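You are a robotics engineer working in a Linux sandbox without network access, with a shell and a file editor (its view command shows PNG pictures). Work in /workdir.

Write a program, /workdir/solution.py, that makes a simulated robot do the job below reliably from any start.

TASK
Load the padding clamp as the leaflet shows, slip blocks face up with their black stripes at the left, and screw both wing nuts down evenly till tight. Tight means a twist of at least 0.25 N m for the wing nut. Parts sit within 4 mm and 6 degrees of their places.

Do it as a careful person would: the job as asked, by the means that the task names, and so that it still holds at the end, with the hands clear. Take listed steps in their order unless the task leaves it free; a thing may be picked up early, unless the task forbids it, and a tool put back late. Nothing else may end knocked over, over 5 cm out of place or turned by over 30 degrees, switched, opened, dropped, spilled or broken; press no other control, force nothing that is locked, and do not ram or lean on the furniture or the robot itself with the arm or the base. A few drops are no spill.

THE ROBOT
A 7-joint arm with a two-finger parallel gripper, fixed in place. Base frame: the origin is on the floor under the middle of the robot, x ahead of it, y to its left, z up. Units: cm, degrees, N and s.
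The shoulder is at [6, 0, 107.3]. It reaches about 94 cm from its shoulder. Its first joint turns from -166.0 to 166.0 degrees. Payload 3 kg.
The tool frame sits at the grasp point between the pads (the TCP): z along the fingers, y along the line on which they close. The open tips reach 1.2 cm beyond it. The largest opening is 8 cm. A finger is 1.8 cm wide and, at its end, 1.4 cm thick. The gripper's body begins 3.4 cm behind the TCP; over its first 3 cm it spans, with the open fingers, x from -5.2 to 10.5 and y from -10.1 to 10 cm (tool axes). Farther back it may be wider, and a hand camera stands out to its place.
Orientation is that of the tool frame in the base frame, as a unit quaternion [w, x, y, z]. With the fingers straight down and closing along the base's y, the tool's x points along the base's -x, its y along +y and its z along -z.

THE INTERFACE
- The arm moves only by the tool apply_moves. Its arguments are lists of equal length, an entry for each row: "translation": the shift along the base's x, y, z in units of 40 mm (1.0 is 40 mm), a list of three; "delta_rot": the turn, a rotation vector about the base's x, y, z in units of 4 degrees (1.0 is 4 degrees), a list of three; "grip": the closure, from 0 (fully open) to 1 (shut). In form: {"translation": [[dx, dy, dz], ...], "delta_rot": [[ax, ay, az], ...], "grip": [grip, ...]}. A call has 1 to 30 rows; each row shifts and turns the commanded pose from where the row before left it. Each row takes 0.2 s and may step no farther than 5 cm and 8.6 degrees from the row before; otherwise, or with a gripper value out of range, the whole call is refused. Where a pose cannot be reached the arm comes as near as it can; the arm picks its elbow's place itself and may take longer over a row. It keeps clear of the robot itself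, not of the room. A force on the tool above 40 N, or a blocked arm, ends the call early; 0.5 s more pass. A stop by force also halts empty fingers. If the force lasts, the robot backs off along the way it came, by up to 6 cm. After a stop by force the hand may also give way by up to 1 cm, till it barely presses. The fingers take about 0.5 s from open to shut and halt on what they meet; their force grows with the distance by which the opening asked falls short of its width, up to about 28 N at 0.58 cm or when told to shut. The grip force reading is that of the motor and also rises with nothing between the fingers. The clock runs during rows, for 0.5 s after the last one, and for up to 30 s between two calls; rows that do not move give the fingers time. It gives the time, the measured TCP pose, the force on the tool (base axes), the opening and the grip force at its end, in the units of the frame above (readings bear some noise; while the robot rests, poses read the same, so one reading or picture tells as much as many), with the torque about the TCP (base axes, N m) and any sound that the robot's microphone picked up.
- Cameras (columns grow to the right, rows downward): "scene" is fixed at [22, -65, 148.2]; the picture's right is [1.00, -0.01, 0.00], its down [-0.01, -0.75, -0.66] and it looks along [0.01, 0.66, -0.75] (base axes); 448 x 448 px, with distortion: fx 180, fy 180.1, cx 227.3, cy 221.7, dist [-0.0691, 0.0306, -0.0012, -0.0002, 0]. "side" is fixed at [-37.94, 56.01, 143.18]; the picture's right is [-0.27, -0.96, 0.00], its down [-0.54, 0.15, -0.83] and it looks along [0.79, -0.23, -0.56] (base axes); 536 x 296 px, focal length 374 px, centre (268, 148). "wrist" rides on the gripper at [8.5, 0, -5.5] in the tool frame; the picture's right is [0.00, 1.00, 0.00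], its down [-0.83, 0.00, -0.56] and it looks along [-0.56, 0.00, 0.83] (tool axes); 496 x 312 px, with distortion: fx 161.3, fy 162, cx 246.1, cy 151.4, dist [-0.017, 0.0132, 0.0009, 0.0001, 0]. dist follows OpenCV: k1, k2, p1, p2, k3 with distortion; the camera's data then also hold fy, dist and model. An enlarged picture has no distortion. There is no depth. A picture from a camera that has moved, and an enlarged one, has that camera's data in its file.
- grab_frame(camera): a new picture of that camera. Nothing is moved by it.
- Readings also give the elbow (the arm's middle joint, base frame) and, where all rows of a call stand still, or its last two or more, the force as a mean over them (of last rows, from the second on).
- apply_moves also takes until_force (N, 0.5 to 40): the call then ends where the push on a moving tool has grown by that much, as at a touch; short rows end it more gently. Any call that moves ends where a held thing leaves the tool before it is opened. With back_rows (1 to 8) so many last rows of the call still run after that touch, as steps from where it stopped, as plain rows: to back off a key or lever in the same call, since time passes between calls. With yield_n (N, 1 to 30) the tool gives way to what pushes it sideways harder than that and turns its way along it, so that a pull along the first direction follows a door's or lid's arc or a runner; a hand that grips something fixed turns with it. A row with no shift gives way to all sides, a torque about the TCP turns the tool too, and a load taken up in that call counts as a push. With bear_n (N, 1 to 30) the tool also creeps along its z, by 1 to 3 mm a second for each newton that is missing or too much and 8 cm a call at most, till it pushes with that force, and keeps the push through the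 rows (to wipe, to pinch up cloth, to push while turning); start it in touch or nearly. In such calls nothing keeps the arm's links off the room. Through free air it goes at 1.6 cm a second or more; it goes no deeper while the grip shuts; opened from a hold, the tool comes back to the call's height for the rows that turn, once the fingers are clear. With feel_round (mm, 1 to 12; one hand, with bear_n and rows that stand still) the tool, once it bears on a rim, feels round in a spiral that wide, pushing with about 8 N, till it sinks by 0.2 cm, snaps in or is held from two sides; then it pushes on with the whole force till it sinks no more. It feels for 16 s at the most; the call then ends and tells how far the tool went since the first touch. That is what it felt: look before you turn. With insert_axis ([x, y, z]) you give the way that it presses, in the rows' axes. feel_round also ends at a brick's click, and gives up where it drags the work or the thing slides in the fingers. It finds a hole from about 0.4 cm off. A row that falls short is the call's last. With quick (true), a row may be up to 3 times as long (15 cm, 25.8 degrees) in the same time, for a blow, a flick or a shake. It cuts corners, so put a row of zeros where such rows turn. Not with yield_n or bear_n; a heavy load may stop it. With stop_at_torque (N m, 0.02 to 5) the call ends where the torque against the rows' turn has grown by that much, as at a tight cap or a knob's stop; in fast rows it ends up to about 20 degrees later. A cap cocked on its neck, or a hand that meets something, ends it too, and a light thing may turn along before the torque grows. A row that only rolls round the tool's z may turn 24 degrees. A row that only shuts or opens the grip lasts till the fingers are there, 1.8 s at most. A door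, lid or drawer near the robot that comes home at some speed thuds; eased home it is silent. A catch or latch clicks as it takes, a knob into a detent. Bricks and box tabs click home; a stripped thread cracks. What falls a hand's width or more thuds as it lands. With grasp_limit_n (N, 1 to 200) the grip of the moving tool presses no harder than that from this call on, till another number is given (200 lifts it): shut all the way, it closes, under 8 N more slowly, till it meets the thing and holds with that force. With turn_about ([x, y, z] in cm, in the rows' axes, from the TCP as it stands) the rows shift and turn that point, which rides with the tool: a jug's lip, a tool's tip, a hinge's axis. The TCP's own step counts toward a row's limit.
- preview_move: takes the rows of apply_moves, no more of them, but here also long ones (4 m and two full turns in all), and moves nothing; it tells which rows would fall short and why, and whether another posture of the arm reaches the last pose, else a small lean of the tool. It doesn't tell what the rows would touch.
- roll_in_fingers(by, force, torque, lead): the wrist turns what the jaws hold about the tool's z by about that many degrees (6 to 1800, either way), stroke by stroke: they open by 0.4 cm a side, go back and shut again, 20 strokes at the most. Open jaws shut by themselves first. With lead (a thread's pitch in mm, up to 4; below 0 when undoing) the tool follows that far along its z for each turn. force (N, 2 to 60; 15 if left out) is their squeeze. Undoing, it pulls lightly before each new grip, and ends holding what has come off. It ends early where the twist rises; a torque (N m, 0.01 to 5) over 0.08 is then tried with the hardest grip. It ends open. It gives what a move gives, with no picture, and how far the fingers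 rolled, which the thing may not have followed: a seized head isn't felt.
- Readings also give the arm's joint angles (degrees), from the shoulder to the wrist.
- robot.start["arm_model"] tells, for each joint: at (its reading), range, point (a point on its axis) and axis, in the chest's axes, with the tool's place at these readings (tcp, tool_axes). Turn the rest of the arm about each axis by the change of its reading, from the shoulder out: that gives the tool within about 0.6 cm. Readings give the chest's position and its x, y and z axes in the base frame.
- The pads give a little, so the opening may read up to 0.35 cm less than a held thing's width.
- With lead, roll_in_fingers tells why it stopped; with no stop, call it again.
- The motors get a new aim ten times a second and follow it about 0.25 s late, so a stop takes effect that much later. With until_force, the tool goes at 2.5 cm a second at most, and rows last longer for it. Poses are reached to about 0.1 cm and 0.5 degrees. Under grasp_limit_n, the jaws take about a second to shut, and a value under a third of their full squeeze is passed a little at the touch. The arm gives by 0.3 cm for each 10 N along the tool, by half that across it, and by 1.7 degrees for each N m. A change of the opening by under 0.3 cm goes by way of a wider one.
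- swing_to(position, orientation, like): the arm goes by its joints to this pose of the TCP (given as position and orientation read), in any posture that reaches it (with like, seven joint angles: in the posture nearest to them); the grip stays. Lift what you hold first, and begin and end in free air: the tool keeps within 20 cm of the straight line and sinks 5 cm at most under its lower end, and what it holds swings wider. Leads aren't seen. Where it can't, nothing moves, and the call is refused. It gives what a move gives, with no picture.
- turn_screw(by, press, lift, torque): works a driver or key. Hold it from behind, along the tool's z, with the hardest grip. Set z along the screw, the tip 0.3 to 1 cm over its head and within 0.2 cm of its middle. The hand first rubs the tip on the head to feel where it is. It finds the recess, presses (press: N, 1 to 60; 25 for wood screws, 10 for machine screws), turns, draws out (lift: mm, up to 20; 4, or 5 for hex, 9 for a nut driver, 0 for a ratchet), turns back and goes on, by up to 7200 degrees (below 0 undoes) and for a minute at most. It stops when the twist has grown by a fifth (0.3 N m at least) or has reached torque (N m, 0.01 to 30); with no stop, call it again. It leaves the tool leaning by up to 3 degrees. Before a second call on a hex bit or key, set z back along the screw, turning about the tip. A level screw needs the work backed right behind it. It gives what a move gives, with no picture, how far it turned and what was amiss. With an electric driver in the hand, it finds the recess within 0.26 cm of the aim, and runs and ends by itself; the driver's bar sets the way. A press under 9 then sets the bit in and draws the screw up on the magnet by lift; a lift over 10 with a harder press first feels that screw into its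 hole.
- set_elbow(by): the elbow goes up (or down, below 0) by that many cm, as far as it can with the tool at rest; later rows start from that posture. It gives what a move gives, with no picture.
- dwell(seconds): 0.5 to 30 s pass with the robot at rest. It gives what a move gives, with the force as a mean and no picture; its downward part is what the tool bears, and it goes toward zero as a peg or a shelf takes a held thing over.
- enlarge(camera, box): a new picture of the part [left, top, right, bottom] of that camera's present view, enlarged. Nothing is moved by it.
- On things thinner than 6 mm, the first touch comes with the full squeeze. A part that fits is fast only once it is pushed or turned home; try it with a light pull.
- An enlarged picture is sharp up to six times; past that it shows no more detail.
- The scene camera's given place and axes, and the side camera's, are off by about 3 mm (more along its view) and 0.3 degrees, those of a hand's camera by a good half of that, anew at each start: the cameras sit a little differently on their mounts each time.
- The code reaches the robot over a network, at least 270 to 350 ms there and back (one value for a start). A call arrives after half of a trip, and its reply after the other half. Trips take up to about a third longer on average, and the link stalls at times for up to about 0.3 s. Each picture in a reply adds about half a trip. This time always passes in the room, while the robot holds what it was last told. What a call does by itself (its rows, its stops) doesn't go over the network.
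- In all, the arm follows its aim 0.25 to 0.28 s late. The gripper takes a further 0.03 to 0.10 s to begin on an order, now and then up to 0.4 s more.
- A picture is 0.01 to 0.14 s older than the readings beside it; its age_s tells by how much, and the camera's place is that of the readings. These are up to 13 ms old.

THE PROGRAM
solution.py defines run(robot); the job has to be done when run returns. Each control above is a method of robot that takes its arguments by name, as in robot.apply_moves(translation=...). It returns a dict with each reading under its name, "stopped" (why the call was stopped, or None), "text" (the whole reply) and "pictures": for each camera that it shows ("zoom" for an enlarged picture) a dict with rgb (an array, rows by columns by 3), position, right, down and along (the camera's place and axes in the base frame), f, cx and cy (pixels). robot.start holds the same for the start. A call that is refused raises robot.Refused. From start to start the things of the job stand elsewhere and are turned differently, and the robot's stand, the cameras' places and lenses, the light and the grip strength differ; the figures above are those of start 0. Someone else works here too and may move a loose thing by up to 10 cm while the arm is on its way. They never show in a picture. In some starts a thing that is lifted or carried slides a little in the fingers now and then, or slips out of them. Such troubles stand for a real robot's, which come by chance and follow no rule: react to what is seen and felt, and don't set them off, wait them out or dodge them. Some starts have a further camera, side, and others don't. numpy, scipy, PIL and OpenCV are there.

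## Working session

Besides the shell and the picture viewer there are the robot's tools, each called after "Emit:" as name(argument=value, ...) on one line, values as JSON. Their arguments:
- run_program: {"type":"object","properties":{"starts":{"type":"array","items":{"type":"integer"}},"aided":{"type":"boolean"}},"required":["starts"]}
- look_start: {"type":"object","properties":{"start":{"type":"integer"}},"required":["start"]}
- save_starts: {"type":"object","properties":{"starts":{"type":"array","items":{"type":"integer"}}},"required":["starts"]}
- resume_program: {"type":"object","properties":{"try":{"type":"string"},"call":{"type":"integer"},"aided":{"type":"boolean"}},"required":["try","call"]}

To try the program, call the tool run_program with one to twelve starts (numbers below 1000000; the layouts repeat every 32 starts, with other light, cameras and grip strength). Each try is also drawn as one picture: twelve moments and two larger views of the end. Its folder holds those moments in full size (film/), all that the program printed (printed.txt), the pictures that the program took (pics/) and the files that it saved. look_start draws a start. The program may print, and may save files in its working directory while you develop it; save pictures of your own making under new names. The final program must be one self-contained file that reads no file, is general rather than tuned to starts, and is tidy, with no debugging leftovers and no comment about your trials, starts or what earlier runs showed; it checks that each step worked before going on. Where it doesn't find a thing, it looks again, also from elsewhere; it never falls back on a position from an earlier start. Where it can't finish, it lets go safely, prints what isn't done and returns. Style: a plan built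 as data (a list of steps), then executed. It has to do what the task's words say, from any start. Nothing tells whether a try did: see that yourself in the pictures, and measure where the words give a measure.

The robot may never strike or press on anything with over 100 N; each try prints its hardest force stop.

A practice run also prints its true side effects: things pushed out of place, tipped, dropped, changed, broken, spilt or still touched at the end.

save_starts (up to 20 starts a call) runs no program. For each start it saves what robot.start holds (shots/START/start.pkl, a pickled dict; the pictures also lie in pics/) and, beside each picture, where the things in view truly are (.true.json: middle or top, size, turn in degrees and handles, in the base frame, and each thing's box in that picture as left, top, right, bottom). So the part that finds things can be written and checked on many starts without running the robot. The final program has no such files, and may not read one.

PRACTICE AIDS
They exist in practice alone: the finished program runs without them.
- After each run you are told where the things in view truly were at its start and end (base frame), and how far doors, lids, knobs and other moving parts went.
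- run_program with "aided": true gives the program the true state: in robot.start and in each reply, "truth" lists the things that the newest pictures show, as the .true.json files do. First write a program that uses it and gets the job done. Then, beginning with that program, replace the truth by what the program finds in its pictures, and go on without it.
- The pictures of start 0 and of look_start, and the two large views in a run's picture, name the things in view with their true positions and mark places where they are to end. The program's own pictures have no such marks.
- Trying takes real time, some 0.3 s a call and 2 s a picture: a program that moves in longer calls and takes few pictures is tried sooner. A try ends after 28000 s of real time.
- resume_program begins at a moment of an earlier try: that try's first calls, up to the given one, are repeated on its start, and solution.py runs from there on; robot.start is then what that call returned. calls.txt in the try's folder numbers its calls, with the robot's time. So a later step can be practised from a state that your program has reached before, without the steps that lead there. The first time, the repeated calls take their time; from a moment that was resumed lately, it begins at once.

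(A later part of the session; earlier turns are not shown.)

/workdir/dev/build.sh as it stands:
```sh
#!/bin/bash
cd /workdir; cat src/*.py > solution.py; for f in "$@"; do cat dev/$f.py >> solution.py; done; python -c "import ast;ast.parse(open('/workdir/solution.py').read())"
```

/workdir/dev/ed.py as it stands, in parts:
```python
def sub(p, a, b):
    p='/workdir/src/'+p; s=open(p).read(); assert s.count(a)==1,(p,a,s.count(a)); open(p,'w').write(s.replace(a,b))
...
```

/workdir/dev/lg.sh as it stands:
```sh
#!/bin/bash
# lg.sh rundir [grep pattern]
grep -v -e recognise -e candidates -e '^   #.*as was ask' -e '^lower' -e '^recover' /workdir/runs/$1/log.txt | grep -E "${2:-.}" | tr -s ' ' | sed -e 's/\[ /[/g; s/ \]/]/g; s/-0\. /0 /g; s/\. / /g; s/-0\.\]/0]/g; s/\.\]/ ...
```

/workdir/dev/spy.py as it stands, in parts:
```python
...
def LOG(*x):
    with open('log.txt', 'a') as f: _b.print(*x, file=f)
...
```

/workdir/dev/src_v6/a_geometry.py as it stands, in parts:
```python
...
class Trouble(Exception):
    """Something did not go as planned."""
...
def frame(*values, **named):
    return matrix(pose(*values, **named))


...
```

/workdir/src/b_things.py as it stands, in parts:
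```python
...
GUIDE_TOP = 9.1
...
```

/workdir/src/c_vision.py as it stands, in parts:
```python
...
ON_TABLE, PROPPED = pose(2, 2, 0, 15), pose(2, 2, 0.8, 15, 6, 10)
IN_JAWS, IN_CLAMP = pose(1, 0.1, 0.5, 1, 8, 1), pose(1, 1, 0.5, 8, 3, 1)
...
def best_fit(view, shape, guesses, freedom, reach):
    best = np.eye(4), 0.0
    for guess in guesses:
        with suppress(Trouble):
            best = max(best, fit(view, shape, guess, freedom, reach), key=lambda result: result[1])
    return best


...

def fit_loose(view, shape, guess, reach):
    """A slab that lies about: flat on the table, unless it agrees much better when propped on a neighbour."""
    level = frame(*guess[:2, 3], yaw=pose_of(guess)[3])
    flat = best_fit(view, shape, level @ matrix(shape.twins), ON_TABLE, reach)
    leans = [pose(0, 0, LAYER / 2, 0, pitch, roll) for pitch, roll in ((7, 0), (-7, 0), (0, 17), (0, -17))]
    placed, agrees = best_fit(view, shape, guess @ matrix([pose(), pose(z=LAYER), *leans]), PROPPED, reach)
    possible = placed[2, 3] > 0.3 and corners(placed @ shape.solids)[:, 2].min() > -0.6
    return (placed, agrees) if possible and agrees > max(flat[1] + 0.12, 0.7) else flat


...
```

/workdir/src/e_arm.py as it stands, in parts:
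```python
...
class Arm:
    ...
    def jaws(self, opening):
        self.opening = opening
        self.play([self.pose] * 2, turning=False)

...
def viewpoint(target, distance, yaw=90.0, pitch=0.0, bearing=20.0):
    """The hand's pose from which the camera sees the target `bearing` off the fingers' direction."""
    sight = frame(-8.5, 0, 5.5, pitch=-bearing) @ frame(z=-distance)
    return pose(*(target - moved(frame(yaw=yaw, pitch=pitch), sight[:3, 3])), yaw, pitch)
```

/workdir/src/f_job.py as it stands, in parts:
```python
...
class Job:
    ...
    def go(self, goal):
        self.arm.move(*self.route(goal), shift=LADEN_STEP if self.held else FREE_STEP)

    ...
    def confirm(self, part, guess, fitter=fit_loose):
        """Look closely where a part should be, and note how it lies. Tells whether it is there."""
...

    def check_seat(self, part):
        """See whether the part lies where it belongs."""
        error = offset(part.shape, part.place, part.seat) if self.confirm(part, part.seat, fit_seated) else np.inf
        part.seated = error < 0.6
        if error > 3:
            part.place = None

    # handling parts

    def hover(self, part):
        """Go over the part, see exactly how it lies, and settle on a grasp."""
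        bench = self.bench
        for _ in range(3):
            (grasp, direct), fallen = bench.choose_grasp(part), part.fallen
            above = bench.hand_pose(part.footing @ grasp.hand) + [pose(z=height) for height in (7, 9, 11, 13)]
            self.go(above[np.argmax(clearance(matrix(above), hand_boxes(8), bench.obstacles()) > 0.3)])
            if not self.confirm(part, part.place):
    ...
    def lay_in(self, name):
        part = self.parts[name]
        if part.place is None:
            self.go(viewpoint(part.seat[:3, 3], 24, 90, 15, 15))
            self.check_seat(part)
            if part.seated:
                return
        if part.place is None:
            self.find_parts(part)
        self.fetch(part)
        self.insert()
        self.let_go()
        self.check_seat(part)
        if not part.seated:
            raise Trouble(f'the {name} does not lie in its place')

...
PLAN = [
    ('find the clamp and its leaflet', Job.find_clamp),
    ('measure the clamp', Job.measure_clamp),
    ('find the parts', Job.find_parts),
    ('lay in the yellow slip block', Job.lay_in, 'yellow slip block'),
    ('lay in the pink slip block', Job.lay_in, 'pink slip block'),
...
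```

```bash
cd /workdir && cat dev/x10.py; dev/lg.sh 079_start87 | head -80; ls runs 2>/dev/null | tail -5; ls
```

```text
# leave slabs stuck on the clamp's mouth once, to practise the recovery
del PLAN[9:]
_insert = Job.insert; _DROPPED = set()
def _insert2(self):
    part, arm, bench = self.held, self.arm, self.bench
    _insert(self)
    if part.name in _DROPPED or part.name[:4] not in ('pink', 'gree', 'pres'): return
    _DROPPED.add(part.name)
    level = frame(z=part.mouth + 0.5, yaw=180 * round(pose_of(arm.hand @ inv(self.grasp.hand))[3] / 180))
    up = bench.hand_pose(level @ self.grasp.hand)
    arm.move(up, shift=0.5); arm.move(up + pose(0.45 if part.name[:4] != 'gree' else -0.45, -0.45)); arm.lower(up[2] - 0.6, 3)
    LOG('PRINT Trouble: DROP', part.name, 'on mouth')
Job.insert = _insert2
find_clamp/spot_clamp v0 padding clamp q 0.83 [40.38 44.38 0 135.07] d [0.5 -0.05 0 3.07] 
find_clamp/face_clamp v1 padding clamp q 0.92 [0.08 0.19 0 -0.05] d [0.08 1.69 0 -0.05] err [0.3 -0.04 0] 0.0 tilt 0
find_clamp/face_clamp v1 leaflet q 0.94 [-3.65 -0.38 0 0.72] d [5.26 -0.58 0 0.78] err [0.43 -16.95 -0.07] -0.2 tilt 0
measure_clamp/calibrate v2 padding clamp q 0.67 [-0.01 0.02 0 0.22] d [-0.01 1.52 0 0.22] err [0.29 -0.02 0] 0.2 tilt 0
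measure_clamp/calibrate v3 padding clamp q 0.92 [-0.35 -0.06 0 -0.07] d [-0.35 1.44 0 -0.07] err [-0.05 -0.11 0] -0.1 tilt 0
measure_clamp/calibrate v4 padding clamp q 0.85 [-0.09 -0.04 0 -0.02] d [-0.09 1.46 0 -0.02] err [0.2 -0.08 0] -0.0 tilt 0
measure_clamp/calibrate v5 padding clamp q 0.89 [-0.17 0.21 0 0.07] d [-0.17 1.71 0 0.07] err [0.13 0.17 0] 0.1 tilt 0
measure_clamp/calibrate v6 padding clamp q 0.78 [-0.44 0.23 0 0.02] d [-0.44 1.73 0 0.02] err [-0.14 0.19 0] 0.0 tilt 0
fit_slab/fit_loose v7 yellow q 0.90 [-23.02 -1.6 0 3.32] d [0.18 -0.2 0 3.32] err [0.01 0.07 0] 0.3 tilt 0
fit_slab/fit_loose v7 yellow q 0.94 [-22.88 -1.08 -0.78 2.46 -4.04 11.3] d [0.32 0.32 -0.78 2.46 -4.04 11.3] err [0.1 0.43 -0.8] -0.5 tilt 0
fit_slab/fit_loose v8 yellow q 0.95 [-23.02 -1.64 0 3.29] d [0 -0.03 0 -0.03] err [0.02 0.04 0] 0.3 tilt 0
fit_slab/fit_loose v8 yellow q 0.83 [-22.96 -0.95 -1.37 3.22 -0.55 11.61] d [0.1 0.64 -1.37 -0.11 -0.55 11.61] err [0.08 0.56 -1.39] 0.2 tilt 0
fit_slab/fit_loose v7 pink q 0.98 [-29.09 -10 0 174.83] d [-0.13 0.19 0 0.83] err [-0.05 0.09 0] -0.2 tilt 0
fit_slab/fit_loose v7 pink q 0.98 [-29.09 -9.98 -0.06 174.87 -0.89 -1.18] d [-0.13 0.16 -0.06 0.87 -0.89 -1.18] err [-0.03 0.1 -0.06] -0.1 tilt 0
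fit_slab/fit_loose v9 pink q 0.97 [-29.08 -10.04 0 174.83] d [-0.01 0.03 0 -0.01] err [-0.04 0.06 0] -0.2 tilt 0
fit_slab/fit_loose v9 pink q 0.98 [-29.07 -10 -0.07 174.85 -0.23 -1.21] d [-0.02 0 -0.07 0.02 -0.23 -1.21] err [-0.03 0.07 -0.07] -0.2 tilt 0
fit_slab/fit_loose v7 white q 0.23 [-44.98 13.73 0 -0.66] d [0.22 0.33 0 -0.66] err [-66.7 23.24 0] 165.3 tilt 0
fit_slab/fit_loose v7 white q 0.27 [-45.26 13.46 0.4 -8.46 -9.83 13.44] d [-0.06 0.06 0.4 -8.46 -9.83 13.44] err [-67.14 22.81 0.37] 157.5 tilt 0
fit_slab/fit_loose v7 white q 0.12 [-56.88 9.58 0 -179.58] d [-11.68 -0.22 0 -179.58] err [-78.6 19.1 0] -13.6 tilt 0
fit_slab/fit_loose v7 white q 0.22 [-45.42 9.17 -0.01 -14.59 -7.2 20.2] d [-0.22 -0.63 -0.01 -14.59 -7.2 20.2] err [-67.31 18.44 -0.07] 151.4 tilt 0
fit_slab/fit_loose v7 white q 0.12 [-56.68 -10.9 0 174.2] d [-11.48 0.5 0 174.2] err [-78.41 -1.38 0] -19.8 tilt 0
fit_slab/fit_loose v7 white q 0.16 [-45.39 -12.53 0.08 -14.08 -8.14 17.19] d [-0.19 -1.13 0.08 -14.08 -8.14 17.19] err [-67.28 -3.21 0.04] 151.9 tilt 0
fit_slab/fit_loose v7 white q 0.10 [-56.88 -6.35 0 -179.93] d [-11.68 0.25 0 -179.93] err [-78.61 3.17 0] -13.9 tilt 0
fit_slab/fit_loose v7 white q 0.12 [-45.63 -6.25 0.51 -2.24 -19.42 3.16] d [-0.43 0.35 0.51 -2.24 -19.42 3.16] err [-67.62 3.23 0.46] 163.7 tilt 0
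fit_slab/fit_loose v7 white q 0.12 [-44.94 -2.4 0 0.68] d [0.26 0.2 0 0.68] err [-66.66 7.11 0] 166.7 tilt 0
fit_slab/fit_loose v7 white q 0.22 [-45.21 -1.88 1.13 5.8 -16.86 -6.01] d [-0.01 0.72 1.13 5.8 -16.86 -6.01] err [-67.17 7.7 1.09] 171.8 tilt 0
fit_slab/fit_loose v7 white q 0.23 [-44.99 7.1 0 -1.83] d [0.21 0.1 0 -1.83] err [-66.71 16.61 0] 164.2 tilt 0
fit_slab/fit_loose v7 white q 0.27 [-45.55 7.06 0.55 -8.24 -17.21 10.47] d [-0.35 0.06 0.55 -8.24 -17.21 10.47] err [-67.53 16.47 0.5] 157.7 tilt 0
fit_slab/fit_loose v7 white q 0.27 [-44.99 15.54 0 0.23] d [-11.47 -0.94 0 -167.77] err [-66.71 25.05 0] 166.2 tilt 0
fit_slab/fit_loose v7 white q 0.19 [-56.67 15.83 -0.42 176.27 3.21 -0.26] d [0.02 1.2 -0.42 8.27 3.21 -0.26] err [-78.44 25.35 -0.42] -17.7 tilt 0
fit_slab/fit_loose v7 white q 0.25 [-47.79 -11.78 0 90.06] d [0.42 -0.21 0 0.06] err [-69.51 -2.26 0] -103.9 tilt 0
fit_slab/fit_loose v7 white q 0.26 [-47.82 -11.8 -0.1 90.33 0.62 -5.31] d [0.4 -0.18 -0.1 0.33 0.62 -5.31] err [-69.62 -2.27 -0.11] -103.7 tilt 0
fit_slab/fit_loose v7 green q 0.23 [-44.98 13.73 0 -0.66] d [0.22 0.33 0 -0.66] err [-69.74 12.71 0] 5.3 tilt 0
fit_slab/fit_loose v7 green q 0.27 [-45.26 13.46 0.4 -8.46 -9.83 13.44] d [-0.06 0.06 0.4 -8.46 -9.83 13.44] err [-70.18 12.27 0.37] -2.5 tilt 0
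fit_slab/fit_loose v7 green q 0.27 [-44.99 15.54 0 0.23] d [-11.47 -0.94 0 -167.77] err [-69.75 14.52 0] 6.2 tilt 0
fit_slab/fit_loose v7 green q 0.19 [-56.67 15.83 -0.42 176.27 3.21 -0.26] d [0.02 1.2 -0.42 8.27 3.21 -0.26] err [-81.47 14.81 -0.42] -177.7 tilt 0
fit_slab/fit_loose v7 green q 0.12 [-56.88 9.58 0 -179.58] d [-11.68 -0.22 0 -179.58] err [-81.64 8.56 0] -173.6 tilt 0
fit_slab/fit_loose v7 green q 0.22 [-45.42 9.17 -0.01 -14.59 -7.2 20.2] d [-0.22 -0.63 -0.01 -14.59 -7.2 20.2] err [-70.35 7.9 -0.07] -8.6 tilt 0
fit_slab/fit_loose v7 green q 0.23 [-29.72 -10.98 0 174.81] d [-12.27 -0.54 0 -173.19] err [-54.48 -12 0] -179.2 tilt 0
fit_slab/fit_loose v7 green q 0.29 [-18.06 -13.07 0.95 -13.43 1.23 -29.74] d [-0.44 -0.16 0.95 -1.43 1.23 -29.74] err [-42.72 -13.7 0.85] -7.4 tilt 0
fit_slab/fit_loose v7 green q 0.30 [-44.89 -14.28 0 -0.06] d [-11.77 0.03 0 -168.06] err [-69.66 -15.29 0] 5.9 tilt 0
fit_slab/fit_loose v7 green q 0.12 [-56.84 -11.56 0.63 171.52 -7.57 -3.26] d [0.49 -0.14 0.63 3.52 -7.57 -3.26] err [-81.51 -12.64 0.62] 177.5 tilt 0
fit_slab/fit_loose v7 green q 0.29 [-45.1 15.75 0 3.5] d [-11.4 -0.36 0 177.5] err [-69.86 14.73 0] 9.5 tilt 0
fit_slab/fit_loose v7 green q 0.20 [-55.42 14.2 0.48 179.4 12.41 1.27] d [-0.98 0.1 0.48 -6.6 12.41 1.27] err [-80.35 13.2 0.46] -174.6 tilt 0
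fit_slab/fit_loose v7 green q 0.10 [-56.66 -5.42 0 174.17] d [0.25 0.07 0 6.17] err [-81.43 -6.44 0] -179.8 tilt 0
fit_slab/fit_loose v7 green q 0.11 [-56.57 -5.6 -0.19 172.97 2.1 -3.44] d [0.12 0.23 -0.19 4.97 2.1 -3.44] err [-81.36 -6.66 -0.19] 179.0 tilt 0
fit_slab/fit_loose v7 green q 0.18 [-45.07 -0.83 0 4.59] d [0.13 0.57 0 4.59] err [-69.83 -1.85 0] 10.6 tilt 0
fit_slab/fit_loose v7 green q 0.22 [-45.36 -1.19 0.58 0.07 -15.15 2.52] d [-0.16 0.21 0.58 0.07 -15.15 2.52] err [-70.33 -2.24 0.55] 6.1 tilt 0
fit_slab/fit_loose v7 pressing board q 0.48 [-13.72 -8.14 0 -1.71] d [-0.12 0.86 0 -1.71] err [-45.98 -20.76 0] 7.3 tilt 0
fit_slab/fit_loose v7 pressing board q 0.55 [-13.17 -8.07 0.08 -3.29 -11.93 5.55] d [0.43 0.93 0.08 -3.29 -11.93 5.55] err [-45.6 -20.76 0.06] 5.7 tilt 0
fit_slab/fit_loose v7 pressing board q 0.29 [-11.13 -8.18 0 -2.16] d [-2.33 0.82 0 -2.16] err [-43.38 -20.8 0] 6.8 tilt 0
fit_slab/fit_loose v7 pressing board q 0.15 [-8.61 -8.3 0.8 -1.75 0.8 5.18] d [0.19 0.7 0.8 -1.75 0.8 5.18] err [-40.86 -20.99 0.79] 7.2 tilt 0
fit_slab/fit_loose v7 pressing board q 0.51 [-44.8 21.13 0 21.86] d [-1 -0.28 0 -2.14] err [-77.06 8.52 0] 30.9 tilt 0
fit_slab/fit_loose v7 pressing board q 0.60 [-43.65 20.96 0.77 35.81 16 -22.92] d [-0.03 -0.91 0.77 11.81 16 -22.92] err [-75.93 8.71 0.68] 44.8 tilt 0
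fit_slab/fit_loose v7 pressing board q 0.19 [-17.57 -8.19 0 0.21] d [-0.77 0.81 0 0.21] err [-49.82 -20.8 0] 9.2 tilt 0
fit_slab/fit_loose v7 pressing board q 0.39 [-16.03 -8.03 1.08 -2.05 4.71 5.53] d [0.77 0.97 1.08 -2.05 4.71 5.53] err [-48.22 -20.73 1.07] 6.9 tilt 0
fit_slab/fit_loose v7 pressing board q 0.52 [-49.3 22.94 0 129.86] d [1.15 0.17 0 -2.14] err [-81.56 10.32 0] -41.1 tilt 0
fit_slab/fit_loose v7 pressing board q 0.59 [-49.37 22.27 1.04 128.67 3.89 25.47] d [0.7 0.67 1.04 -3.33 3.89 25.47] err [-81.39 9.91 0.96] -42.3 tilt 0
fit_slab/fit_loose v7 pressing board q 0.11 [-12.4 -19.7 0 -0.15] d [-1.2 -0.3 0 -0.15] err [-44.65 -32.32 0] 8.8 tilt 0
fit_slab/fit_loose v7 pressing board q 0.15 [-12.03 -20.05 1.08 0.06 -1.86 -18.87] d [-0.83 -0.65 1.08 0.06 -1.86 -18.87] err [-44.31 -32.41 1.04] 9.0 tilt 0
fit_slab/fit_loose v7 pressing board q 0.23 [-39.69 -19.66 0 0.04] d [0.71 -0.26 0 0.04] err [-71.95 -32.27 0] 9.0 tilt 0
fit_slab/fit_loose v7 pressing board q 0.22 [-39.32 -19.99 1.18 -0.21 1.44 -18.6] d [1.08 -0.59 1.18 -0.21 1.44 -18.6] err [-71.56 -32.35 1.14] 8.8 tilt 0
fit_slab/fit_loose v7 pressing board q 0.26 [-17.91 -3.73 0 88.2] d [0.87 -0.49 0 -1.8] err [-50.16 -16.35 0] -82.8 tilt 0
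fit_slab/fit_loose v7 pressing board q 0.36 [-18.83 -3.59 0.75 88.95 -5.13 -14.45] d [1.01 0.43 0.75 -1.05 -5.13 -14.45] err [-51.29 -16.27 0.72] -82.1 tilt 0
fit_slab/fit_loose v7 clamp bar q 0.50 [-10.02 -8.59 0 -1.86] d [1.18 0.01 0 -1.86] err [-1.34 0.09 0] 0.1 tilt 0
fit_slab/fit_loose v7 clamp bar q 0.54 [-10.85 -8.37 -0.12 -2.07 -1.45 7.51] d [0.35 0.23 -0.12 -2.07 -1.45 7.51] err [-2.19 0.21 -0.13] -0.1 tilt 0
fit_slab/fit_loose v7 clamp bar q 0.17 [-16.61 -8.37 0 -7.09] d [-0.61 0.23 0 -7.09] err [-7.93 0.3 0] -5.1 tilt 0
fit_slab/fit_loose v7 clamp bar q 0.33 [-15.75 -8.24 0.09 -1.4 3.72 7.48] d [0.25 0.36 0.09 -1.4 3.72 7.48] err [-7.02 0.34 0.08] 0.6 tilt 0
confirm/fit_nut v10 wing nut q 0.81 [-32.98 8.63 0 111.81] d [0.04 -0.01 0 39.81] err [0.03 0.06 0.02] -0.2 tilt 0
confirm/fit_nut v11 wing nut q 0.85 [-42.03 4.21 0 -171.17] d [0.03 0 0 26.83] err [0.03 0.02 0.02] -0.2 tilt 0
fit_slab/fit_loose v12 white q 0.97 [21.7 -9.47 0 -166.31] d [-0.08 0.09 0 1.69] err [-0.02 0.05 0] -0.3 tilt 0
fit_slab/fit_loose v12 white q 0.99 [21.65 -9.35 -0.13 -166.3 -0.58 -4.41] d [-0.05 -0.04 -0.13 1.7 -0.58 -4.41] err [-0.06 0.11 -0.13] -0.3 tilt 0
fit_slab/fit_loose v13 white q 0.93 [21.7 -9.49 0 -166.33] d [0 0.02 0 -0.02] err [-0.02 0.03 0] -0.3 tilt 0
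fit_slab/fit_loose v13 white q 0.96 [21.63 -9.35 -0.24 -166.26 -0.75 -4.68] d [0.04 -0.13 -0.24 0.05 -0.75 -4.68] err [-0.07 0.11 -0.24] -0.3 tilt 0
fit_slab/fit_loose v12 green q 0.92 [24.72 1.1 0 -5.6] d [-0.09 0.09 0 0.4] err [-0.05 0.08 0] 0.4 tilt 0
fit_slab/fit_loose v12 green q 0.92 [24.73 1.08 0.06 -5.79 -0.63 -0.05] d [-0.08 0.07 0.06 0.21 -0.63 -0.05] err [-0.04 0.06 0.06] 0.2 tilt 0
fit_slab/fit_loose v14 green q 0.93 [24.73 1.08 0 -5.64] d [0.02 -0.02 0 -0.05] err [-0.03 0.06 0] 0.3 tilt 0
fit_slab/fit_loose v14 green q 0.94 [24.73 1.1 -0.03 -5.6 0.14 0.34] d [0.01 0 -0.03 0 0.14 0.34] err [-0.04 0.08 -0.03] 0.4 tilt 0
fit_slab/fit_loose v12 pressing board q 0.96 [32.21 12.74 0 171.17] d [-0.15 -0.56 0 -2.83] err [-0.05 0.13 0] 0.2 tilt 0
fit_slab/fit_loose v12 pressing board q 0.97 [32.22 12.53 0.35 170.15 1.74 -0.31] d [-0.18 -0.35 0.35 -3.85 1.74 -0.31] err [-0.06 -0.09 0.35] -0.9 tilt 0
078_start85
078_start86
078_start91
079_start65
079_start87
__pycache__
dev
m1.png
pics
runs
shots
solution.py
src
start0
```

```bash
cd /workdir && cat dev/lg.sh; dev/lg.sh 079_start87 | grep -n -A30 "DROP" | grep -v "q 0\.[0-4]" | cut -c1-200 | head -70
```

```text
#!/bin/bash
# lg.sh rundir [grep pattern]
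grep -v -e recognise -e candidates -e '^   #.*as was ask' -e '^lower' -e '^recover' /workdir/runs/$1/log.txt | grep -E "${2:-.}" | tr -s ' ' | sed -e 's/\[ /[/g; s/ \]/]/g; s/-0\. /0 /g; s/\. / /g; s/-0\.\]/0]/g; s/\.\]/]/g; s/ 0 0\]/]/g; s/ slip block//; s/; the commanded.*one//; s/ fit //; s/\/confirm//; s/insert\/gauge_hold/gauge/; s/^choose_grasp.*j3 [-0-9.]* /G /; s/stopped in row//' | cut -c1-170
108:PRINT Trouble: DROP pink on mouth
110-PRINT Trouble: the pink does not lie in its place
111-recover/follow_clamp v26 padding clamp q 0.73 [0.02 -0.05 0 0.01] d [0.02 -0.05 0 0.01] err [0.07] 0.0 tilt 0
```

```bash
cd /workdir && dev/lg.sh 079_start65 | grep -n -A14 "DROP" | grep -v "q 0\.[0-3]" | cut -c1-200 | head -70; dev/lg.sh 079_start87 | grep -n "pink q 0.[5-9]\|PRINT" | cut -c1-200 | head -50
```

```text
120:PRINT Trouble: DROP pink on mouth
122-PRINT Trouble: the pink does not lie in its place
123-recover/follow_clamp v28 padding clamp q 0.84 [-0.03 0.06 0 -0.06] d [-0.03 0.06 0 -0.06] err [-0.01 0.06 0] -0.2 tilt 0
124-fit_slab/fit_seated v29 pink q 0.95 [0.07 -0.01 3.27 0.17 0.41 0.42] d [0.07 -0.01 0.07 0.17 0.41 0.42] err [-0.04 -0.02 0.07] -0.0 tilt 0
125-fit_slab/fit_seated v30 white q 0.96 [0.11 -0.03 3.27 0.1 0.24 0.44] d [0.11 -0.03 -1.53 0.1 0.24 0.44] err [-32.5 10.26 3.27] 19.9 tilt 0
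--
229:PRINT Trouble: DROP green on mouth
231-PRINT Trouble: the green does not lie in its place
232-recover/follow_clamp v50 padding clamp q 0.83 [-0.02 0 0 -0.02] d [-0.02 0 0 -0.02] err [0] -0.2 tilt 0
233-fit_slab/fit_seated v51 green q 0.49 [0.2 -0.07 5.9 0.05 -0.09 0.02] d [0.2 -0.07 -0.5 0.05 -0.09 0.02] err [0.79 0.36 -3.1] -0.1 tilt 0
13:fit_slab/fit_loose v7 pink q 0.98 [-29.09 -10 0 174.83] d [-0.13 0.19 0 0.83] err [-0.05 0.09 0] -0.2 tilt 0
14:fit_slab/fit_loose v7 pink q 0.98 [-29.09 -9.98 -0.06 174.87 -0.89 -1.18] d [-0.13 0.16 -0.06 0.87 -0.89 -1.18] err [-0.03 0.1 -0.06] -0.1 tilt 0
15:fit_slab/fit_loose v9 pink q 0.97 [-29.08 -10.04 0 174.83] d [-0.01 0.03 0 -0.01] err [-0.04 0.06 0] -0.2 tilt 0
16:fit_slab/fit_loose v9 pink q 0.98 [-29.07 -10 -0.07 174.85 -0.23 -1.21] d [-0.02 0 -0.07 0.02 -0.23 -1.21] err [-0.03 0.07 -0.07] -0.2 tilt 0
101:fit_slab/fit_loose v22 pink q 0.91 [-29.05 -10.09 0 174.9] d [-0.04 0.06 0 0.07] err [0] -0.1 tilt 0
102:fit_slab/fit_loose v22 pink q 0.91 [-29.06 -10.1 -0.02 174.89 -0.33 0.23] d [-0.03 0.06 -0.02 0.06 -0.33 0.23] err [-0.01 -0.01 -0.02] -0.1 tilt 0
104:gauge_hold/<genexpr> v23 pink q 0.94 [0.03 -0.33 14.73 20.09 0.23 0.77] d [-0.01 0.04 0 0 0.17 0.46] err [-0.05 -0.01 0.03] 0.1 tilt 0
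105:gauge_hold/<genexpr> v23 pink q 0.94 [0.03 -0.33 14.73 20.09 0.24 0.78] d [-0.01 0.04 0 0 0.18 0.47] err [-0.05 -0.01 0.03] 0.1 tilt 0
108:PRINT Trouble: DROP pink on mouth
110:PRINT Trouble: the pink does not lie in its place
183:fit_slab/fit_loose v32 pink q 0.97 [21.79 -9.48 0 -166.27] d [-0.17 0.12 0 1.73] err [21.28 -9.01 -9] -166.3 tilt 0
184:fit_slab/fit_loose v32 pink q 0.99 [21.73 -9.38 -0.15 -166.28 -0.52 -3.92] d [-0.13 0.01 -0.15 1.72 -0.52 -3.92] err [21.24 -8.96 -9.15] -166.3 tilt 0
189:fit_slab/fit_loose v32 pink q 0.97 [21.79 -9.48 0 -166.27] d [-11.68 -0.05 0 -178.27] err [21.28 -9.01 -9] -166.3 tilt 0
211:fit_slab/fit_loose v36 pink q 0.75 [-0.73 4 0 0.29] d [0.27 0.2 0 0.29] err [-1.24 4.47 -9] 0.3 tilt 0
212:fit_slab/fit_loose v36 pink q 0.80 [-0.56 3.83 0.84 0.16 -0.23 17.04] d [0.44 0.03 0.84 0.16 -0.23 17.04] err [-1.08 4.07 -8.2] 0.1 tilt 0
213:fit_slab/fit_loose v37 pink q 0.70 [-0.72 3.92 0 0.05] d [0.01 -0.08 0 -0.24] err [-1.23 4.39 -9] 0.0 tilt 0
214:fit_slab/fit_loose v37 pink q 0.53 [-0.64 4.69 -0.07 0.45 0.84 49.96] d [0.1 0.69 -0.07 0.16 0.84 49.96] err [-1.13 4.55 -9.36] 0.4 tilt 0
217:PRINT Trouble: the hand cannot get at the pink
290:fit_slab/fit_loose v44 pink q 0.97 [21.72 -9.52 0 -166.31] d [-0.1 0.15 0 1.69] err [21.21 -9.06 -9] -166.3 tilt 0
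291:fit_slab/fit_loose v44 pink q 0.98 [21.68 -9.43 -0.11 -166.31 -0.54 -3.88] d [-0.07 0.04 -0.11 1.69 -0.54 -3.88] err [21.19 -9.01 -9.11] -166.3 tilt 0
298:fit_slab/fit_loose v44 pink q 0.97 [21.72 -9.52 0 -166.31] d [-11.67 0.31 0 -178.31] err [21.21 -9.06 -9] -166.3 tilt 0
318:fit_slab/fit_loose v48 pink q 0.72 [-0.84 3.95 0 0.09] d [0.16 0.15 0 0.09] err [-1.35 4.42 -9] 0.1 tilt 0
319:fit_slab/fit_loose v48 pink q 0.81 [-0.75 4.34 0.14 -0.13 -0.23 25.03] d [0.25 0.54 0.14 -0.13 -0.23 25.03] err [-1.26 4.47 -8.93] -0.1 tilt 0
320:fit_slab/fit_loose v49 pink q 0.65 [-0.83 3.88 0 0.01] d [0.01 -0.07 0 -0.08] err [-1.34 4.35 -9] -0.0 tilt 0
321:fit_slab/fit_loose v49 pink q 0.72 [-0.77 3.82 0.22 -0.48 -1.01 5.69] d [0.07 -0.13 0.22 -0.57 -1.01 5.69] err [-1.29 4.21 -8.78] -0.5 tilt 0
324:PRINT Trouble: the hand cannot get at the pink
397:fit_slab/fit_loose v56 pink q 0.97 [21.79 -9.53 0 -166.26] d [-0.16 0.16 0 1.74] err [21.28 -9.06 -9] -166.3 tilt 0
398:fit_slab/fit_loose v56 pink q 0.99 [21.73 -9.41 -0.17 -166.28 -0.52 -4.26] d [-0.12 0.04 -0.17 1.72 -0.52 -4.26] err [21.24 -9 -9.17] -166.3 tilt 0
403:fit_slab/fit_loose v56 pink q 0.97 [21.79 -9.53 0 -166.26] d [-11.69 -0.1 0 -178.26] err [21.28 -9.06 -9] -166.3 tilt 0
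425:fit_slab/fit_loose v60 pink q 0.72 [-0.82 3.95 0 0.35] d [0.18 0.15 0 0.35] err [-1.33 4.42 -9] 0.3 tilt 0
426:fit_slab/fit_loose v60 pink q 0.77 [-0.78 4.44 -0.05 0.32 0.01 25.04] d [0.22 0.64 -0.05 0.32 0.01 25.04] err [-1.29 4.57 -9.13] 0.3 tilt 0
427:fit_slab/fit_loose v61 pink q 0.69 [-0.82 3.87 0 0.07] d [0 -0.08 0 -0.28] err [-1.33 4.34 -9] 0.1 tilt 0
428:fit_slab/fit_loose v61 pink q 0.60 [-0.77 4.54 0.12 1.37 2.68 49.73] d [0.05 0.59 0.12 1.02 2.68 49.73] err [-1.25 4.4 -9.16] 1.4 tilt 0
431:PRINT Trouble: the hand cannot get at the pink
504:fit_slab/fit_loose v68 pink q 0.96 [21.77 -9.55 0 -166.26] d [-0.13 0.18 0 1.74] err [21.26 -9.08 -9] -166.3 tilt 0
505:fit_slab/fit_loose v68 pink q 0.99 [21.71 -9.44 -0.14 -166.26 -0.52 -4.18] d [-0.1 0.06 -0.14 1.74 -0.52 -4.18] err [21.22 -9.03 -9.15] -166.3 tilt 0
508:fit_slab/fit_loose v68 pink q 0.96 [21.77 -9.55 0 -166.26] d [-11.63 0.27 0 -178.26] err [21.26 -9.08 -9] -166.3 tilt 0
532:fit_slab/fit_loose v72 pink q 0.70 [-0.82 3.97 0 0.19] d [0.18 0.17 0 0.19] err [-1.33 4.44 -9] 0.2 tilt 0
533:fit_slab/fit_loose v72 pink q 0.80 [-0.75 4.4 0.06 0.21 0.05 25.26] d [0.25 0.6 0.06 0.21 0.05 25.26] err [-1.26 4.53 -9.01] 0.2 tilt 0
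534:fit_slab/fit_loose v73 pink q 0.67 [-0.81 3.91 0 -0.01] d [0.01 -0.06 0 -0.2] err [-1.32 4.38 -9] -0.0 tilt 0
535:fit_slab/fit_loose v73 pink q 0.74 [-0.75 3.87 0.18 -0.54 -1.11 5.76] d [0.07 -0.1 0.18 -0.73 -1.11 5.76] err [-1.28 4.25 -8.82] -0.6 tilt 0
538:PRINT Trouble: the hand cannot get at the pink
611:fit_slab/fit_loose v80 pink q 0.97 [21.8 -9.58 0 -166.19] d [0.15 -0.26 0 1.81] err [21.29 -9.11 -9] -166.2 tilt 0
612:fit_slab/fit_loose v80 pink q 0.99 [21.74 -9.48 -0.14 -166.2 -0.6 -3.99] d [0.19 -0.37 -0.14 1.8 -0.6 -3.99] err [21.25 -9.06 -9.15] -166.2 tilt 0
615:fit_slab/fit_loose v80 pink q 0.97 [21.8 -9.58 0 -166.2] d [-11.61 0.24 0 -178.2] err [21.29 -9.11 -9] -166.2 tilt 0
623:fit_slab/fit_loose v80 pink q 0.50 [51.71 4.34 0 2.19] d [-11.71 0.69 0 176.19] err [51.2 4.81 -9] 2.2 tilt 0
639:fit_slab/fit_loose v84 pink q 0.71 [-0.83 4.01 0 0.33] d [0.17 0.21 0 0.33] err [-1.34 4.48 -9] 0.3 tilt 0
640:fit_slab/fit_loose v84 pink q 0.78 [-0.76 4.42 0.1 0.34 0.04 25.26] d [0.24 0.62 0.1 0.34 0.04 25.26] err [-1.27 4.55 -8.98] 0.3 tilt 0
641:fit_slab/fit_loose v85 pink q 0.64 [-0.81 4 0 -0.05] d [0.02 -0.02 0 -0.38] err [-1.32 4.46 -9] -0.1 tilt 0
642:fit_slab/fit_loose v85 pink q 0.58 [-0.76 4.77 -0.06 0.69 1.47 50.64] d [0.07 0.76 -0.06 0.36 1.47 50.64] err [-1.25 4.62 -9.36] 0.7 tilt 0
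```

```bash
cd /workdir && rm -rf dev/src_v7 && cp -r src dev/src_v7 && cat dev/ed.py && cat > dev/e.py <<'EOF'
from ed import *
EOF
cat dev/x9.py; cat dev/tr.sh; cat dev/slip.py | head -40
```

```text
def sub(p, a, b):
    p='/workdir/src/'+p; s=open(p).read(); assert s.count(a)==1,(p,a,s.count(a)); open(p,'w').write(s.replace(a,b))
def between(p, a, b, new):
    p='/workdir/src/'+p; s=open(p).read(); i=s.index(a); j=s.index(b,i) if b else len(s); open(p,'w').write(s[:i]+new+s[j:])

# drop each slab on a neighbour once, to practise the recovery
del PLAN[9:]
_insert = Job.insert; _DROPPED = set()
def _insert2(self):
    part, arm, bench = self.held, self.arm, self.bench
    hosts = [p for p in bench.loose if p.shape is not NUT]
    if part.name in _DROPPED or not hosts: return _insert(self)
    _DROPPED.add(part.name)
    rng = np.random.default_rng(int(arm.lens['rgb'].sum()) + len(_DROPPED))
    now = arm.hand @ inv(self.grasp.hand)
    for _ in range(3000):
        host = hosts[rng.integers(len(hosts))]
        spot = frame(*(host.place[:2, 3] + rng.uniform(-15, 15, 2)), 0, pose_of(now)[3] + rng.uniform(-100, 100))
        gap = clearance(spot[None], part.shape.solids, host.solids)[0]
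        rim = corners(spot @ part.shape.solids)
        if not -1.39 < gap < -0.3 and rng.random() > 0.15 or gap > -0.3: continue
        if rim[:, 1].min() < -18 or spot[1, 3] < -12.5 or abs(rim[:, 0]).max() > 42 or rim[:, 1].max() > 12: continue
        if clearance(spot[None], part.shape.solids, bench.fixtures, 3.0)[0] < 2: continue
        try: route = self.route(bench.hand_pose(spot @ self.grasp.hand) + pose(z=2.6))
        except Trouble: continue
        arm.move(*route, shift=LADEN_STEP); arm.jaws(self.grasp.opening); arm.move(arm.pose + pose(z=4))
        LOG('PRINT Trouble: DROP', part.name, 'on', host.name, pose_of(spot))
        arm.opening = 0
        raise Trouble('dropped')
    return _insert(self)
Job.insert = _insert2
#!/bin/bash
for d in /workdir/runs/$1_*; do echo "${d##*start}: $(grep -E 'PRINT Trouble|heard|out of reach|^! recover' $d/log.txt | sed -e 's/PRINT Trouble: //; s/stopped in row [0-9]*: //; s/ slip block//; s/; the commanded pose is//' | cut -c1-90 | uniq -c | tr -s ' ' | tr '\n' ';')"; done
import re,glob,sys
for f in sorted(glob.glob('/workdir/runs/%s_*/log.txt'%sys.argv[1])):
    L=open(f).read().split('\n')
    H=[(i,re.search(r'hover/confirm v\d+ (\w+).* q (\S+) \[(.*?)\]',l) or re.search(r'pick/confirm v\d+ (\w+).* q (\S+) \[(.*?)\]',l)) for i,l in enumerate(L)]; H=[(i,m) for i,m in H if m]
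    s=lambda m: m[1]+' '+','.join('%.0f'%float(m[3].split()[k]) for k in (0,1,3))
    for i,l in enumerate(L):
        if l.startswith('! ') and 'left the tool' in l:
            a=[m for j,m in H if j<i]; b=[m for j,m in H if j>i]
            if a: print(f.split('/')[3],l.split()[1],re.search(r'row \d+',l)[0],s(a[-1]),'->',s(b[0]) if b else None)
```

```bash
cd /workdir && grep -h "left the tool" runs/*/log.txt | sed -e 's/t=[0-9.]*//' | cut -c1-200 | head -40; grep -h "left the tool" runs/*/printed.txt | wc -l
```

```text
-1 91 [40.65 44.49 89.08] stopped in row 13: the held thing left the tool; the commanded pose is now the measured one [0.2, -0.2, -0.2] [0.03, -0.01, 0.0] 0.0 [(86.3, -45.0, 0), (77.0, 99.0, 0), (77.0
   #72 stopped in row 7: the held thing left the tool; the commanded pose is   [-0.1, -0.3, 0.0]
! insert #72 stopped in row 7: the held thing left the tool; the commanded pose is now the measured one
   #529 stopped in row 3: the held thing left the tool; the commanded pose is   [-0.5, -0.2, 0.0]
! stroke #529 stopped in row 3: the held thing left the tool; the commanded pose is now the measured one
   #542 stopped in row 3: the held thing left the tool; the commanded pose is   [-1.3, -1.0, 0.0]
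! stroke #542 stopped in row 3: the held thing left the tool; the commanded pose is now the measured one
   #554 stopped in row 3: the held thing left the tool; the commanded pose is   [0.5, -0.4, -0.7]
! stroke #554 stopped in row 3: the held thing left the tool; the commanded pose is now the measured one
   #566 stopped in row 3: the held thing left the tool; the commanded pose is   [-0.6, -0.4, -0.3]
! stroke #566 stopped in row 3: the held thing left the tool; the commanded pose is now the measured one
   #585 stopped in row 3: the held thing left the tool; the commanded pose is   [0.7, 0.4, 0.3]
! stroke #585 stopped in row 3: the held thing left the tool; the commanded pose is now the measured one
   #77 stopped in row 7: the held thing left the tool; the commanded pose is   [1.6, 0.3, -0.8]
! insert #77 stopped in row 7: the held thing left the tool; the commanded pose is now the measured one
PRINT Trouble: stopped in row 7: the held thing left the tool; the commanded pose is now the measured one
   #142 stopped in row 8: the held thing left the tool; the commanded pose is   [0.8, -0.4, 1.7]
! insert #142 stopped in row 8: the held thing left the tool; the commanded pose is now the measured one
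PRINT Trouble: stopped in row 8: the held thing left the tool; the commanded pose is now the measured one
   #205 stopped in row 10: the held thing left the tool; the commanded pose is  [0.6, 0.6, 0.0]
! insert #205 stopped in row 10: the held thing left the tool; the commanded pose is now the measured one
PRINT Trouble: stopped in row 10: the held thing left the tool; the commanded pose is now the measured one
   #335 stopped in row 9: the held thing left the tool; the commanded pose is   [-1.5, 1.5, 1.2]
PRINT Trouble: stopped in row 9: the held thing left the tool; the commanded pose is now the measured one
   #44 stopped in row 9: the held thing left the tool; the commanded pose is   [-1.2, 1.2, -1.0]
! put_down #44 stopped in row 9: the held thing left the tool; the commanded pose is now the measured one
PRINT Trouble: stopped in row 9: the held thing left the tool; the commanded pose is now the measured one
   #334 stopped in row 17: the held thing left the tool; the commanded pose is  [0.5, -0.7, -0.9]
   #89 stopped in row 8: the held thing left the tool; the commanded pose is   [0.6, 1.5, 0.2]
! insert #89 stopped in row 8: the held thing left the tool; the commanded pose is now the measured one
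PRINT Trouble: stopped in row 8: the held thing left the tool; the commanded pose is now the measured one
   #141 stopped in row 10: the held thing left the tool; the commanded pose is {'heard': 'thud, thud, thud'} [-0.5, 1.9, 0.7]
! insert #141 stopped in row 10: the held thing left the tool; the commanded pose is now the measured one
PRINT Trouble: stopped in row 10: the held thing left the tool; the commanded pose is now the measured one
   #58 stopped in row 7: the held thing left the tool; the commanded pose is   [3.2, -2.0, 2.5]
! insert #58 stopped in row 7: the held thing left the tool; the commanded pose is now the measured one
PRINT Trouble: stopped in row 7: the held thing left the tool; the commanded pose is now the measured one
   #137 stopped in row 8: the held thing left the tool; the commanded pose is   [0.1, 0.5, 0.5]
! insert #137 stopped in row 8: the held thing left the tool; the commanded pose is now the measured one
PRINT Trouble: stopped in row 8: the held thing left the tool; the commanded pose is now the measured one
34
```

```bash
cd /workdir/dev && cat > e.py <<'EOF'
from ed import *
sub('c_vision.py', '''def fit_loose(view, shape, guess, reach):''', '''def fit_askew(view, shape, guess, reach):
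    """A slab that has come to rest across the clamp's mouth."""
    ways = product((0, -1.1, 1.1), (0, -1.1, 1.1), range(-35, 36, 7))
    placed, _ = best_fit(view, shape, [guess @ frame(x, y, 0, yaw) for x, y, yaw in ways], IN_CLAMP, reach)
    placed, agrees = best_fit(view, shape, [placed], PROPPED, reach)
    return placed, agrees * (agrees > 0.7)


def fit_loose(view, shape, guess, reach):''')
sub('f_job.py', '''    # handling parts
''', '''    def search_clamp(self, part):
        """Look for a lost slab in the clamp, and on it."""
        self.go(viewpoint(part.seat[:3, 3], 24, 90, 15, 15))
        self.check_seat(part)
        if part.place is None:
            self.confirm(part, frame(z=GUIDE_TOP), fit_askew)

    # handling parts
''')
sub('f_job.py', '''            self.go(viewpoint(part.seat[:3, 3], 24, 90, 15, 15))
            self.check_seat(part)
            if part.seated:
                return
''', '''            self.search_clamp(part)
        if part.seated:
            return
''')
EOF
python e.py && cat > x11.py <<'EOF'

# let slabs fall from the gauging pose over the clamp once, to practise the recovery
del PLAN[9:]
_gauge = Job.gauge_hold; _DROPPED = set()
def _gauge2(self):
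    part, arm, bench = self.held, self.arm, self.bench
    pick = int(arm.lens['rgb'].sum()) % 2
    if part.name in _DROPPED or list(self.parts).index(part.name) % 2 != pick: return _gauge(self)
    _DROPPED.add(part.name)
    arm.jaws(self.grasp.opening); arm.opening = 0
    LOG('PRINT Trouble: DROP', part.name, 'over the clamp')
    raise Trouble('dropped')
Job.gauge_hold = _gauge2
EOF
cd .. && grep -n "def lay_in" -A18 src/f_job.py && dev/build.sh spy hook x10
```

```text
313:    def lay_in(self, name):
314-        part = self.parts[name]
315-        if part.place is None:
316-            self.search_clamp(part)
317-        if part.seated:
318-            return
319-        if part.place is None:
320-            self.find_parts(part)
321-        self.fetch(part)
322-        self.insert()
323-        self.let_go()
324-        self.check_seat(part)
325-        if not part.seated:
326-            raise Trouble(f'the {name} does not lie in its place')
327-
328-    # the wing nuts
329-
330-    def start_nut(self, name):
331-        arm, nut = self.arm, self.parts[name]
```

Emit:
run_program(starts=[65,87,70,76], aided=true)

```text
start 65: the program ran to its end; ended at 642 s after 293 calls; force stops 0; side effects: none; picture: runs/080_start65/film.png
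truly, at the start (base frame, cm): yellow slip block middle [28.4, 60.6, 76.8], turned -35.0 degrees; pink slip block middle [24.4, 50.7, 76.8], turned -33.0 degrees; white slip block middle [63.2, 14.3, 76.8], turned -65.0 degrees; green slip block middle [65.6, 25.4, 76.8], turned 138.0 degrees; plywood pressing board middle [80.3, 30.5, 76.8], turned -17.0 degrees; brown clamp bar middle [43.4, 30.9, 76.7], turned 145.0 degrees; wing nut middle [32.4, 68.1, 77.0], turned 46.0 degrees; wing nut middle [32.0, 75.9, 77.0], turned 60.0 degrees; padding clamp middle [47.5, 44.7, 81.9], turned -45.0 degrees; leaflet middle [59.4, 56.6, 89.3], turned -45.0 degrees
truly, at the end (base frame, cm): yellow slip block middle [47.6, 44.8, 78.4], turned -45.0 degrees; pink slip block middle [47.5, 44.8, 80.0], turned -45.0 degrees; white slip block middle [47.5, 44.7, 81.6], turned -45.0 degrees; green slip block middle [47.4, 44.7, 83.2], turned -45.0 degrees; plywood pressing board middle [47.4, 44.7, 84.8], turned -46.0 degrees; brown clamp bar middle [47.5, 44.7, 86.3], turned 135.0 degrees; wing nut middle [32.4, 68.1, 77.0], turned 46.0 degrees; wing nut middle [32.0, 75.9, 77.0], turned 60.0 degrees; padding clamp middle [47.5, 44.7, 81.9], turned -45.0 degrees; leaflet middle [59.4, 56.6, 89.3], turned -45.0 degrees; red wrapped booklet pack middle [70.1, 70.9, 91.3], turned 133.0 degrees; red wrapped booklet pack middle [70.4, 71.0, 94.7], turned 135.0 degrees; red wrapped booklet pack middle [70.3, 70.8, 98.1], turned 135.0 degrees; red wrapped booklet pack middle [70.0, 71.2, 87.9], turned 135.0 degrees; red wrapped booklet pack middle [70.0, 71.0, 84.5], turned 132.0 degrees; red wrapped booklet pack middle [70.3, 71.0, 81.1], turned 132.0 degrees
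The clamp is loaded and both wing nuts are tight.

start 87: the program ran to its end; ended at 641 s after 299 calls; force stops 0; side effects: none; picture: runs/080_start87/film.png
truly, at the start (base frame, cm): yellow slip block middle [23.0, 59.8, 76.8], turned -42.0 degrees; pink slip block middle [12.8, 58.1, 76.8], turned 130.0 degrees; white slip block middle [49.1, 22.6, 76.8], turned 149.0 degrees; green slip block middle [58.7, 27.9, 76.8], turned -51.0 degrees; plywood pressing board middle [72.2, 30.8, 76.8], turned 126.0 degrees; brown clamp bar middle [28.2, 44.7, 76.7], turned 133.0 degrees; wing nut middle [23.2, 74.1, 77.0], turned 67.0 degrees; wing nut middle [13.7, 77.4, 77.0], turned -36.0 degrees
truly, at the end (base frame, cm): yellow slip block middle [40.5, 44.8, 78.4], turned -45.0 degrees; pink slip block middle [40.5, 44.6, 80.0], turned -45.0 degrees; white slip block middle [40.4, 44.9, 81.6], turned -45.0 degrees; green slip block middle [40.3, 44.8, 83.2], turned -45.0 degrees; plywood pressing board middle [40.6, 44.7, 84.8], turned 135.0 degrees; brown clamp bar middle [40.5, 44.5, 86.3], turned 135.0 degrees; padding clamp middle [40.4, 44.7, 81.9], turned -45.0 degrees; leaflet middle [49.2, 59.0, 89.3], turned -44.0 degrees; red wrapped booklet pack middle [63.0, 70.9, 91.3], turned 133.0 degrees; red wrapped booklet pack middle [63.3, 71.0, 94.7], turned 135.0 degrees; red wrapped booklet pack middle [62.9, 71.2, 87.9], turned 135.0 degrees; red wrapped booklet pack middle [63.3, 70.8, 98.1], turned 135.0 degrees; red wrapped booklet pack middle [62.9, 71.0, 84.5], turned 132.0 degrees; red wrapped booklet pack middle [63.2, 71.0, 81.1], turned 132.0 degrees; red wrapped booklet pack middle [63.0, 71.1, 77.7], turned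 133.0 degrees; glue bottle middle [79.2, 55.2, 84.7], turned 155.0 degrees
The clamp is loaded and both wing nuts are tight.

start 70: the program ran to its end; ended at 655 s after 292 calls; force stops 0; side effects: none; picture: runs/080_start70/film.png
truly, at the start (base frame, cm): yellow slip block middle [29.0, 67.5, 76.8], turned 141.0 degrees; pink slip block middle [23.9, 53.4, 76.8], turned -76.0 degrees; white slip block middle [60.9, 14.1, 76.8], turned -45.0 degrees; green slip block middle [65.7, 25.7, 76.8], turned -66.0 degrees; plywood pressing board middle [79.7, 16.1, 76.8], turned 47.0 degrees; brown clamp bar middle [46.3, 29.4, 76.7], turned 141.0 degrees; wing nut middle [42.6, 75.0, 77.0], turned -144.0 degrees; wing nut middle [29.8, 75.6, 77.0], turned -42.0 degrees
truly, at the end (base frame, cm): yellow slip block middle [51.2, 41.3, 78.4], turned -45.0 degrees; pink slip block middle [51.0, 41.3, 80.0], turned -45.0 degrees; white slip block middle [51.0, 41.2, 81.6], turned -45.0 degrees; green slip block middle [51.0, 41.2, 83.2], turned -45.0 degrees; plywood pressing board middle [51.0, 41.2, 84.8], turned 135.0 degrees; brown clamp bar middle [51.1, 41.3, 86.3], turned 135.0 degrees; wing nut middle [42.6, 75.0, 77.0], turned -144.0 degrees; wing nut middle [29.8, 75.6, 77.0], turned -42.0 degrees; padding clamp middle [51.1, 41.2, 81.9], turned -45.0 degrees; leaflet middle [61.3, 54.6, 89.3], turned -45.0 degrees; red wrapped booklet pack middle [73.7, 67.4, 91.3], turned 133.0 degrees; red wrapped booklet pack middle [73.9, 67.5, 94.7], turned 135.0 degrees; red wrapped booklet pack middle [73.9, 67.3, 98.1], turned 135.0 degrees; red wrapped booklet pack middle [73.5, 67.7, 87.9], turned 135.0 degrees; red wrapped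 booklet pack middle [73.6, 67.5, 84.5], turned 132.0 degrees; red wrapped booklet pack middle [73.8, 67.5, 81.1], turned 132.0 degrees
The clamp is loaded and both wing nuts are tight.

start 76: the program ran to its end; ended at 767 s after 326 calls; force stops 0; side effects: none; picture: runs/080_start76/film.png
truly, at the start (base frame, cm): yellow slip block middle [29.1, 62.0, 76.8], turned -34.0 degrees; pink slip block middle [24.0, 52.8, 76.8], turned -38.0 degrees; white slip block middle [60.0, 17.9, 76.8], turned -44.0 degrees; green slip block middle [62.8, 29.3, 76.8], turned 134.0 degrees; plywood pressing board middle [80.8, 22.8, 76.8], turned -122.0 degrees; brown clamp bar middle [39.8, 37.7, 76.7], turned -38.0 degrees; wing nut middle [33.4, 70.9, 77.0], turned 80.0 degrees; wing nut middle [25.6, 78.1, 77.0], turned 130.0 degrees; padding clamp middle [47.5, 44.7, 81.9], turned -45.0 degrees; leaflet middle [59.4, 56.6, 89.3], turned -45.0 degrees
truly, at the end (base frame, cm): yellow slip block middle [47.5, 44.8, 78.4], turned -45.0 degrees; pink slip block middle [47.6, 44.7, 80.0], turned -46.0 degrees; white slip block middle [47.6, 44.6, 81.6], turned -45.0 degrees; green slip block middle [47.6, 44.6, 83.2], turned -45.0 degrees; plywood pressing board middle [47.5, 44.7, 84.8], turned -45.0 degrees; brown clamp bar middle [47.5, 44.8, 86.3], turned -45.0 degrees; wing nut middle [33.4, 70.9, 77.0], turned 80.0 degrees; wing nut middle [25.6, 78.1, 77.0], turned 130.0 degrees; padding clamp middle [47.5, 44.7, 81.9], turned -45.0 degrees; leaflet middle [59.4, 56.6, 89.3], turned -45.0 degrees; red wrapped booklet pack middle [70.1, 70.9, 91.3], turned 133.0 degrees; red wrapped booklet pack middle [70.4, 71.0, 94.7], turned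 135.0 degrees; red wrapped booklet pack middle [70.3, 70.8, 98.1], turned 135.0 degrees; glue bottle middle [86.3, 55.2, 84.7], turned 155.0 degrees; paste brush middle [87.7, 39.6, 76.8], turned 143.0 degrees
The clamp is loaded and both wing nuts are tight.
```

```bash
cd /workdir && dev/tr.sh 080 && dev/build.sh spy hook x11
```

```text
65:  1 DROP pink on mouth; 1 the pink does not lie in its place; 1 DROP green on mouth; 1 the green does not lie in its place; 1 DROP pressing board on mouth; 1 the clamp bar does not lie in its place;
70:  1 DROP pink on mouth; 1 the pink does not lie in its place; 1 the fingers missed the white; 1 DROP green on mouth; 1 the green does not lie in its place; 1 DROP pressing board on mouth;
76:  1 DROP pink on mouth; 1 the pink does not lie in its place; 1 DROP green on mouth; 1 the green does not lie in its place; 1 #206 the held thing left the tool {'heard': 'thud'} [-0.6, 0.7, 0.4]; 1 the held thing left the tool now the measured one; 1 DROP pressing board on mouth; 1 the held thing left the tool now the measured one;
87:  1 DROP pink on mouth; 1 the pink does not lie in its place; 1 DROP green on mouth; 1 the green does not lie in its place; 1 DROP pressing board on mouth; 1 the pressing board does not lie in its place; 1 the hand cannot get at the pressing board;
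```

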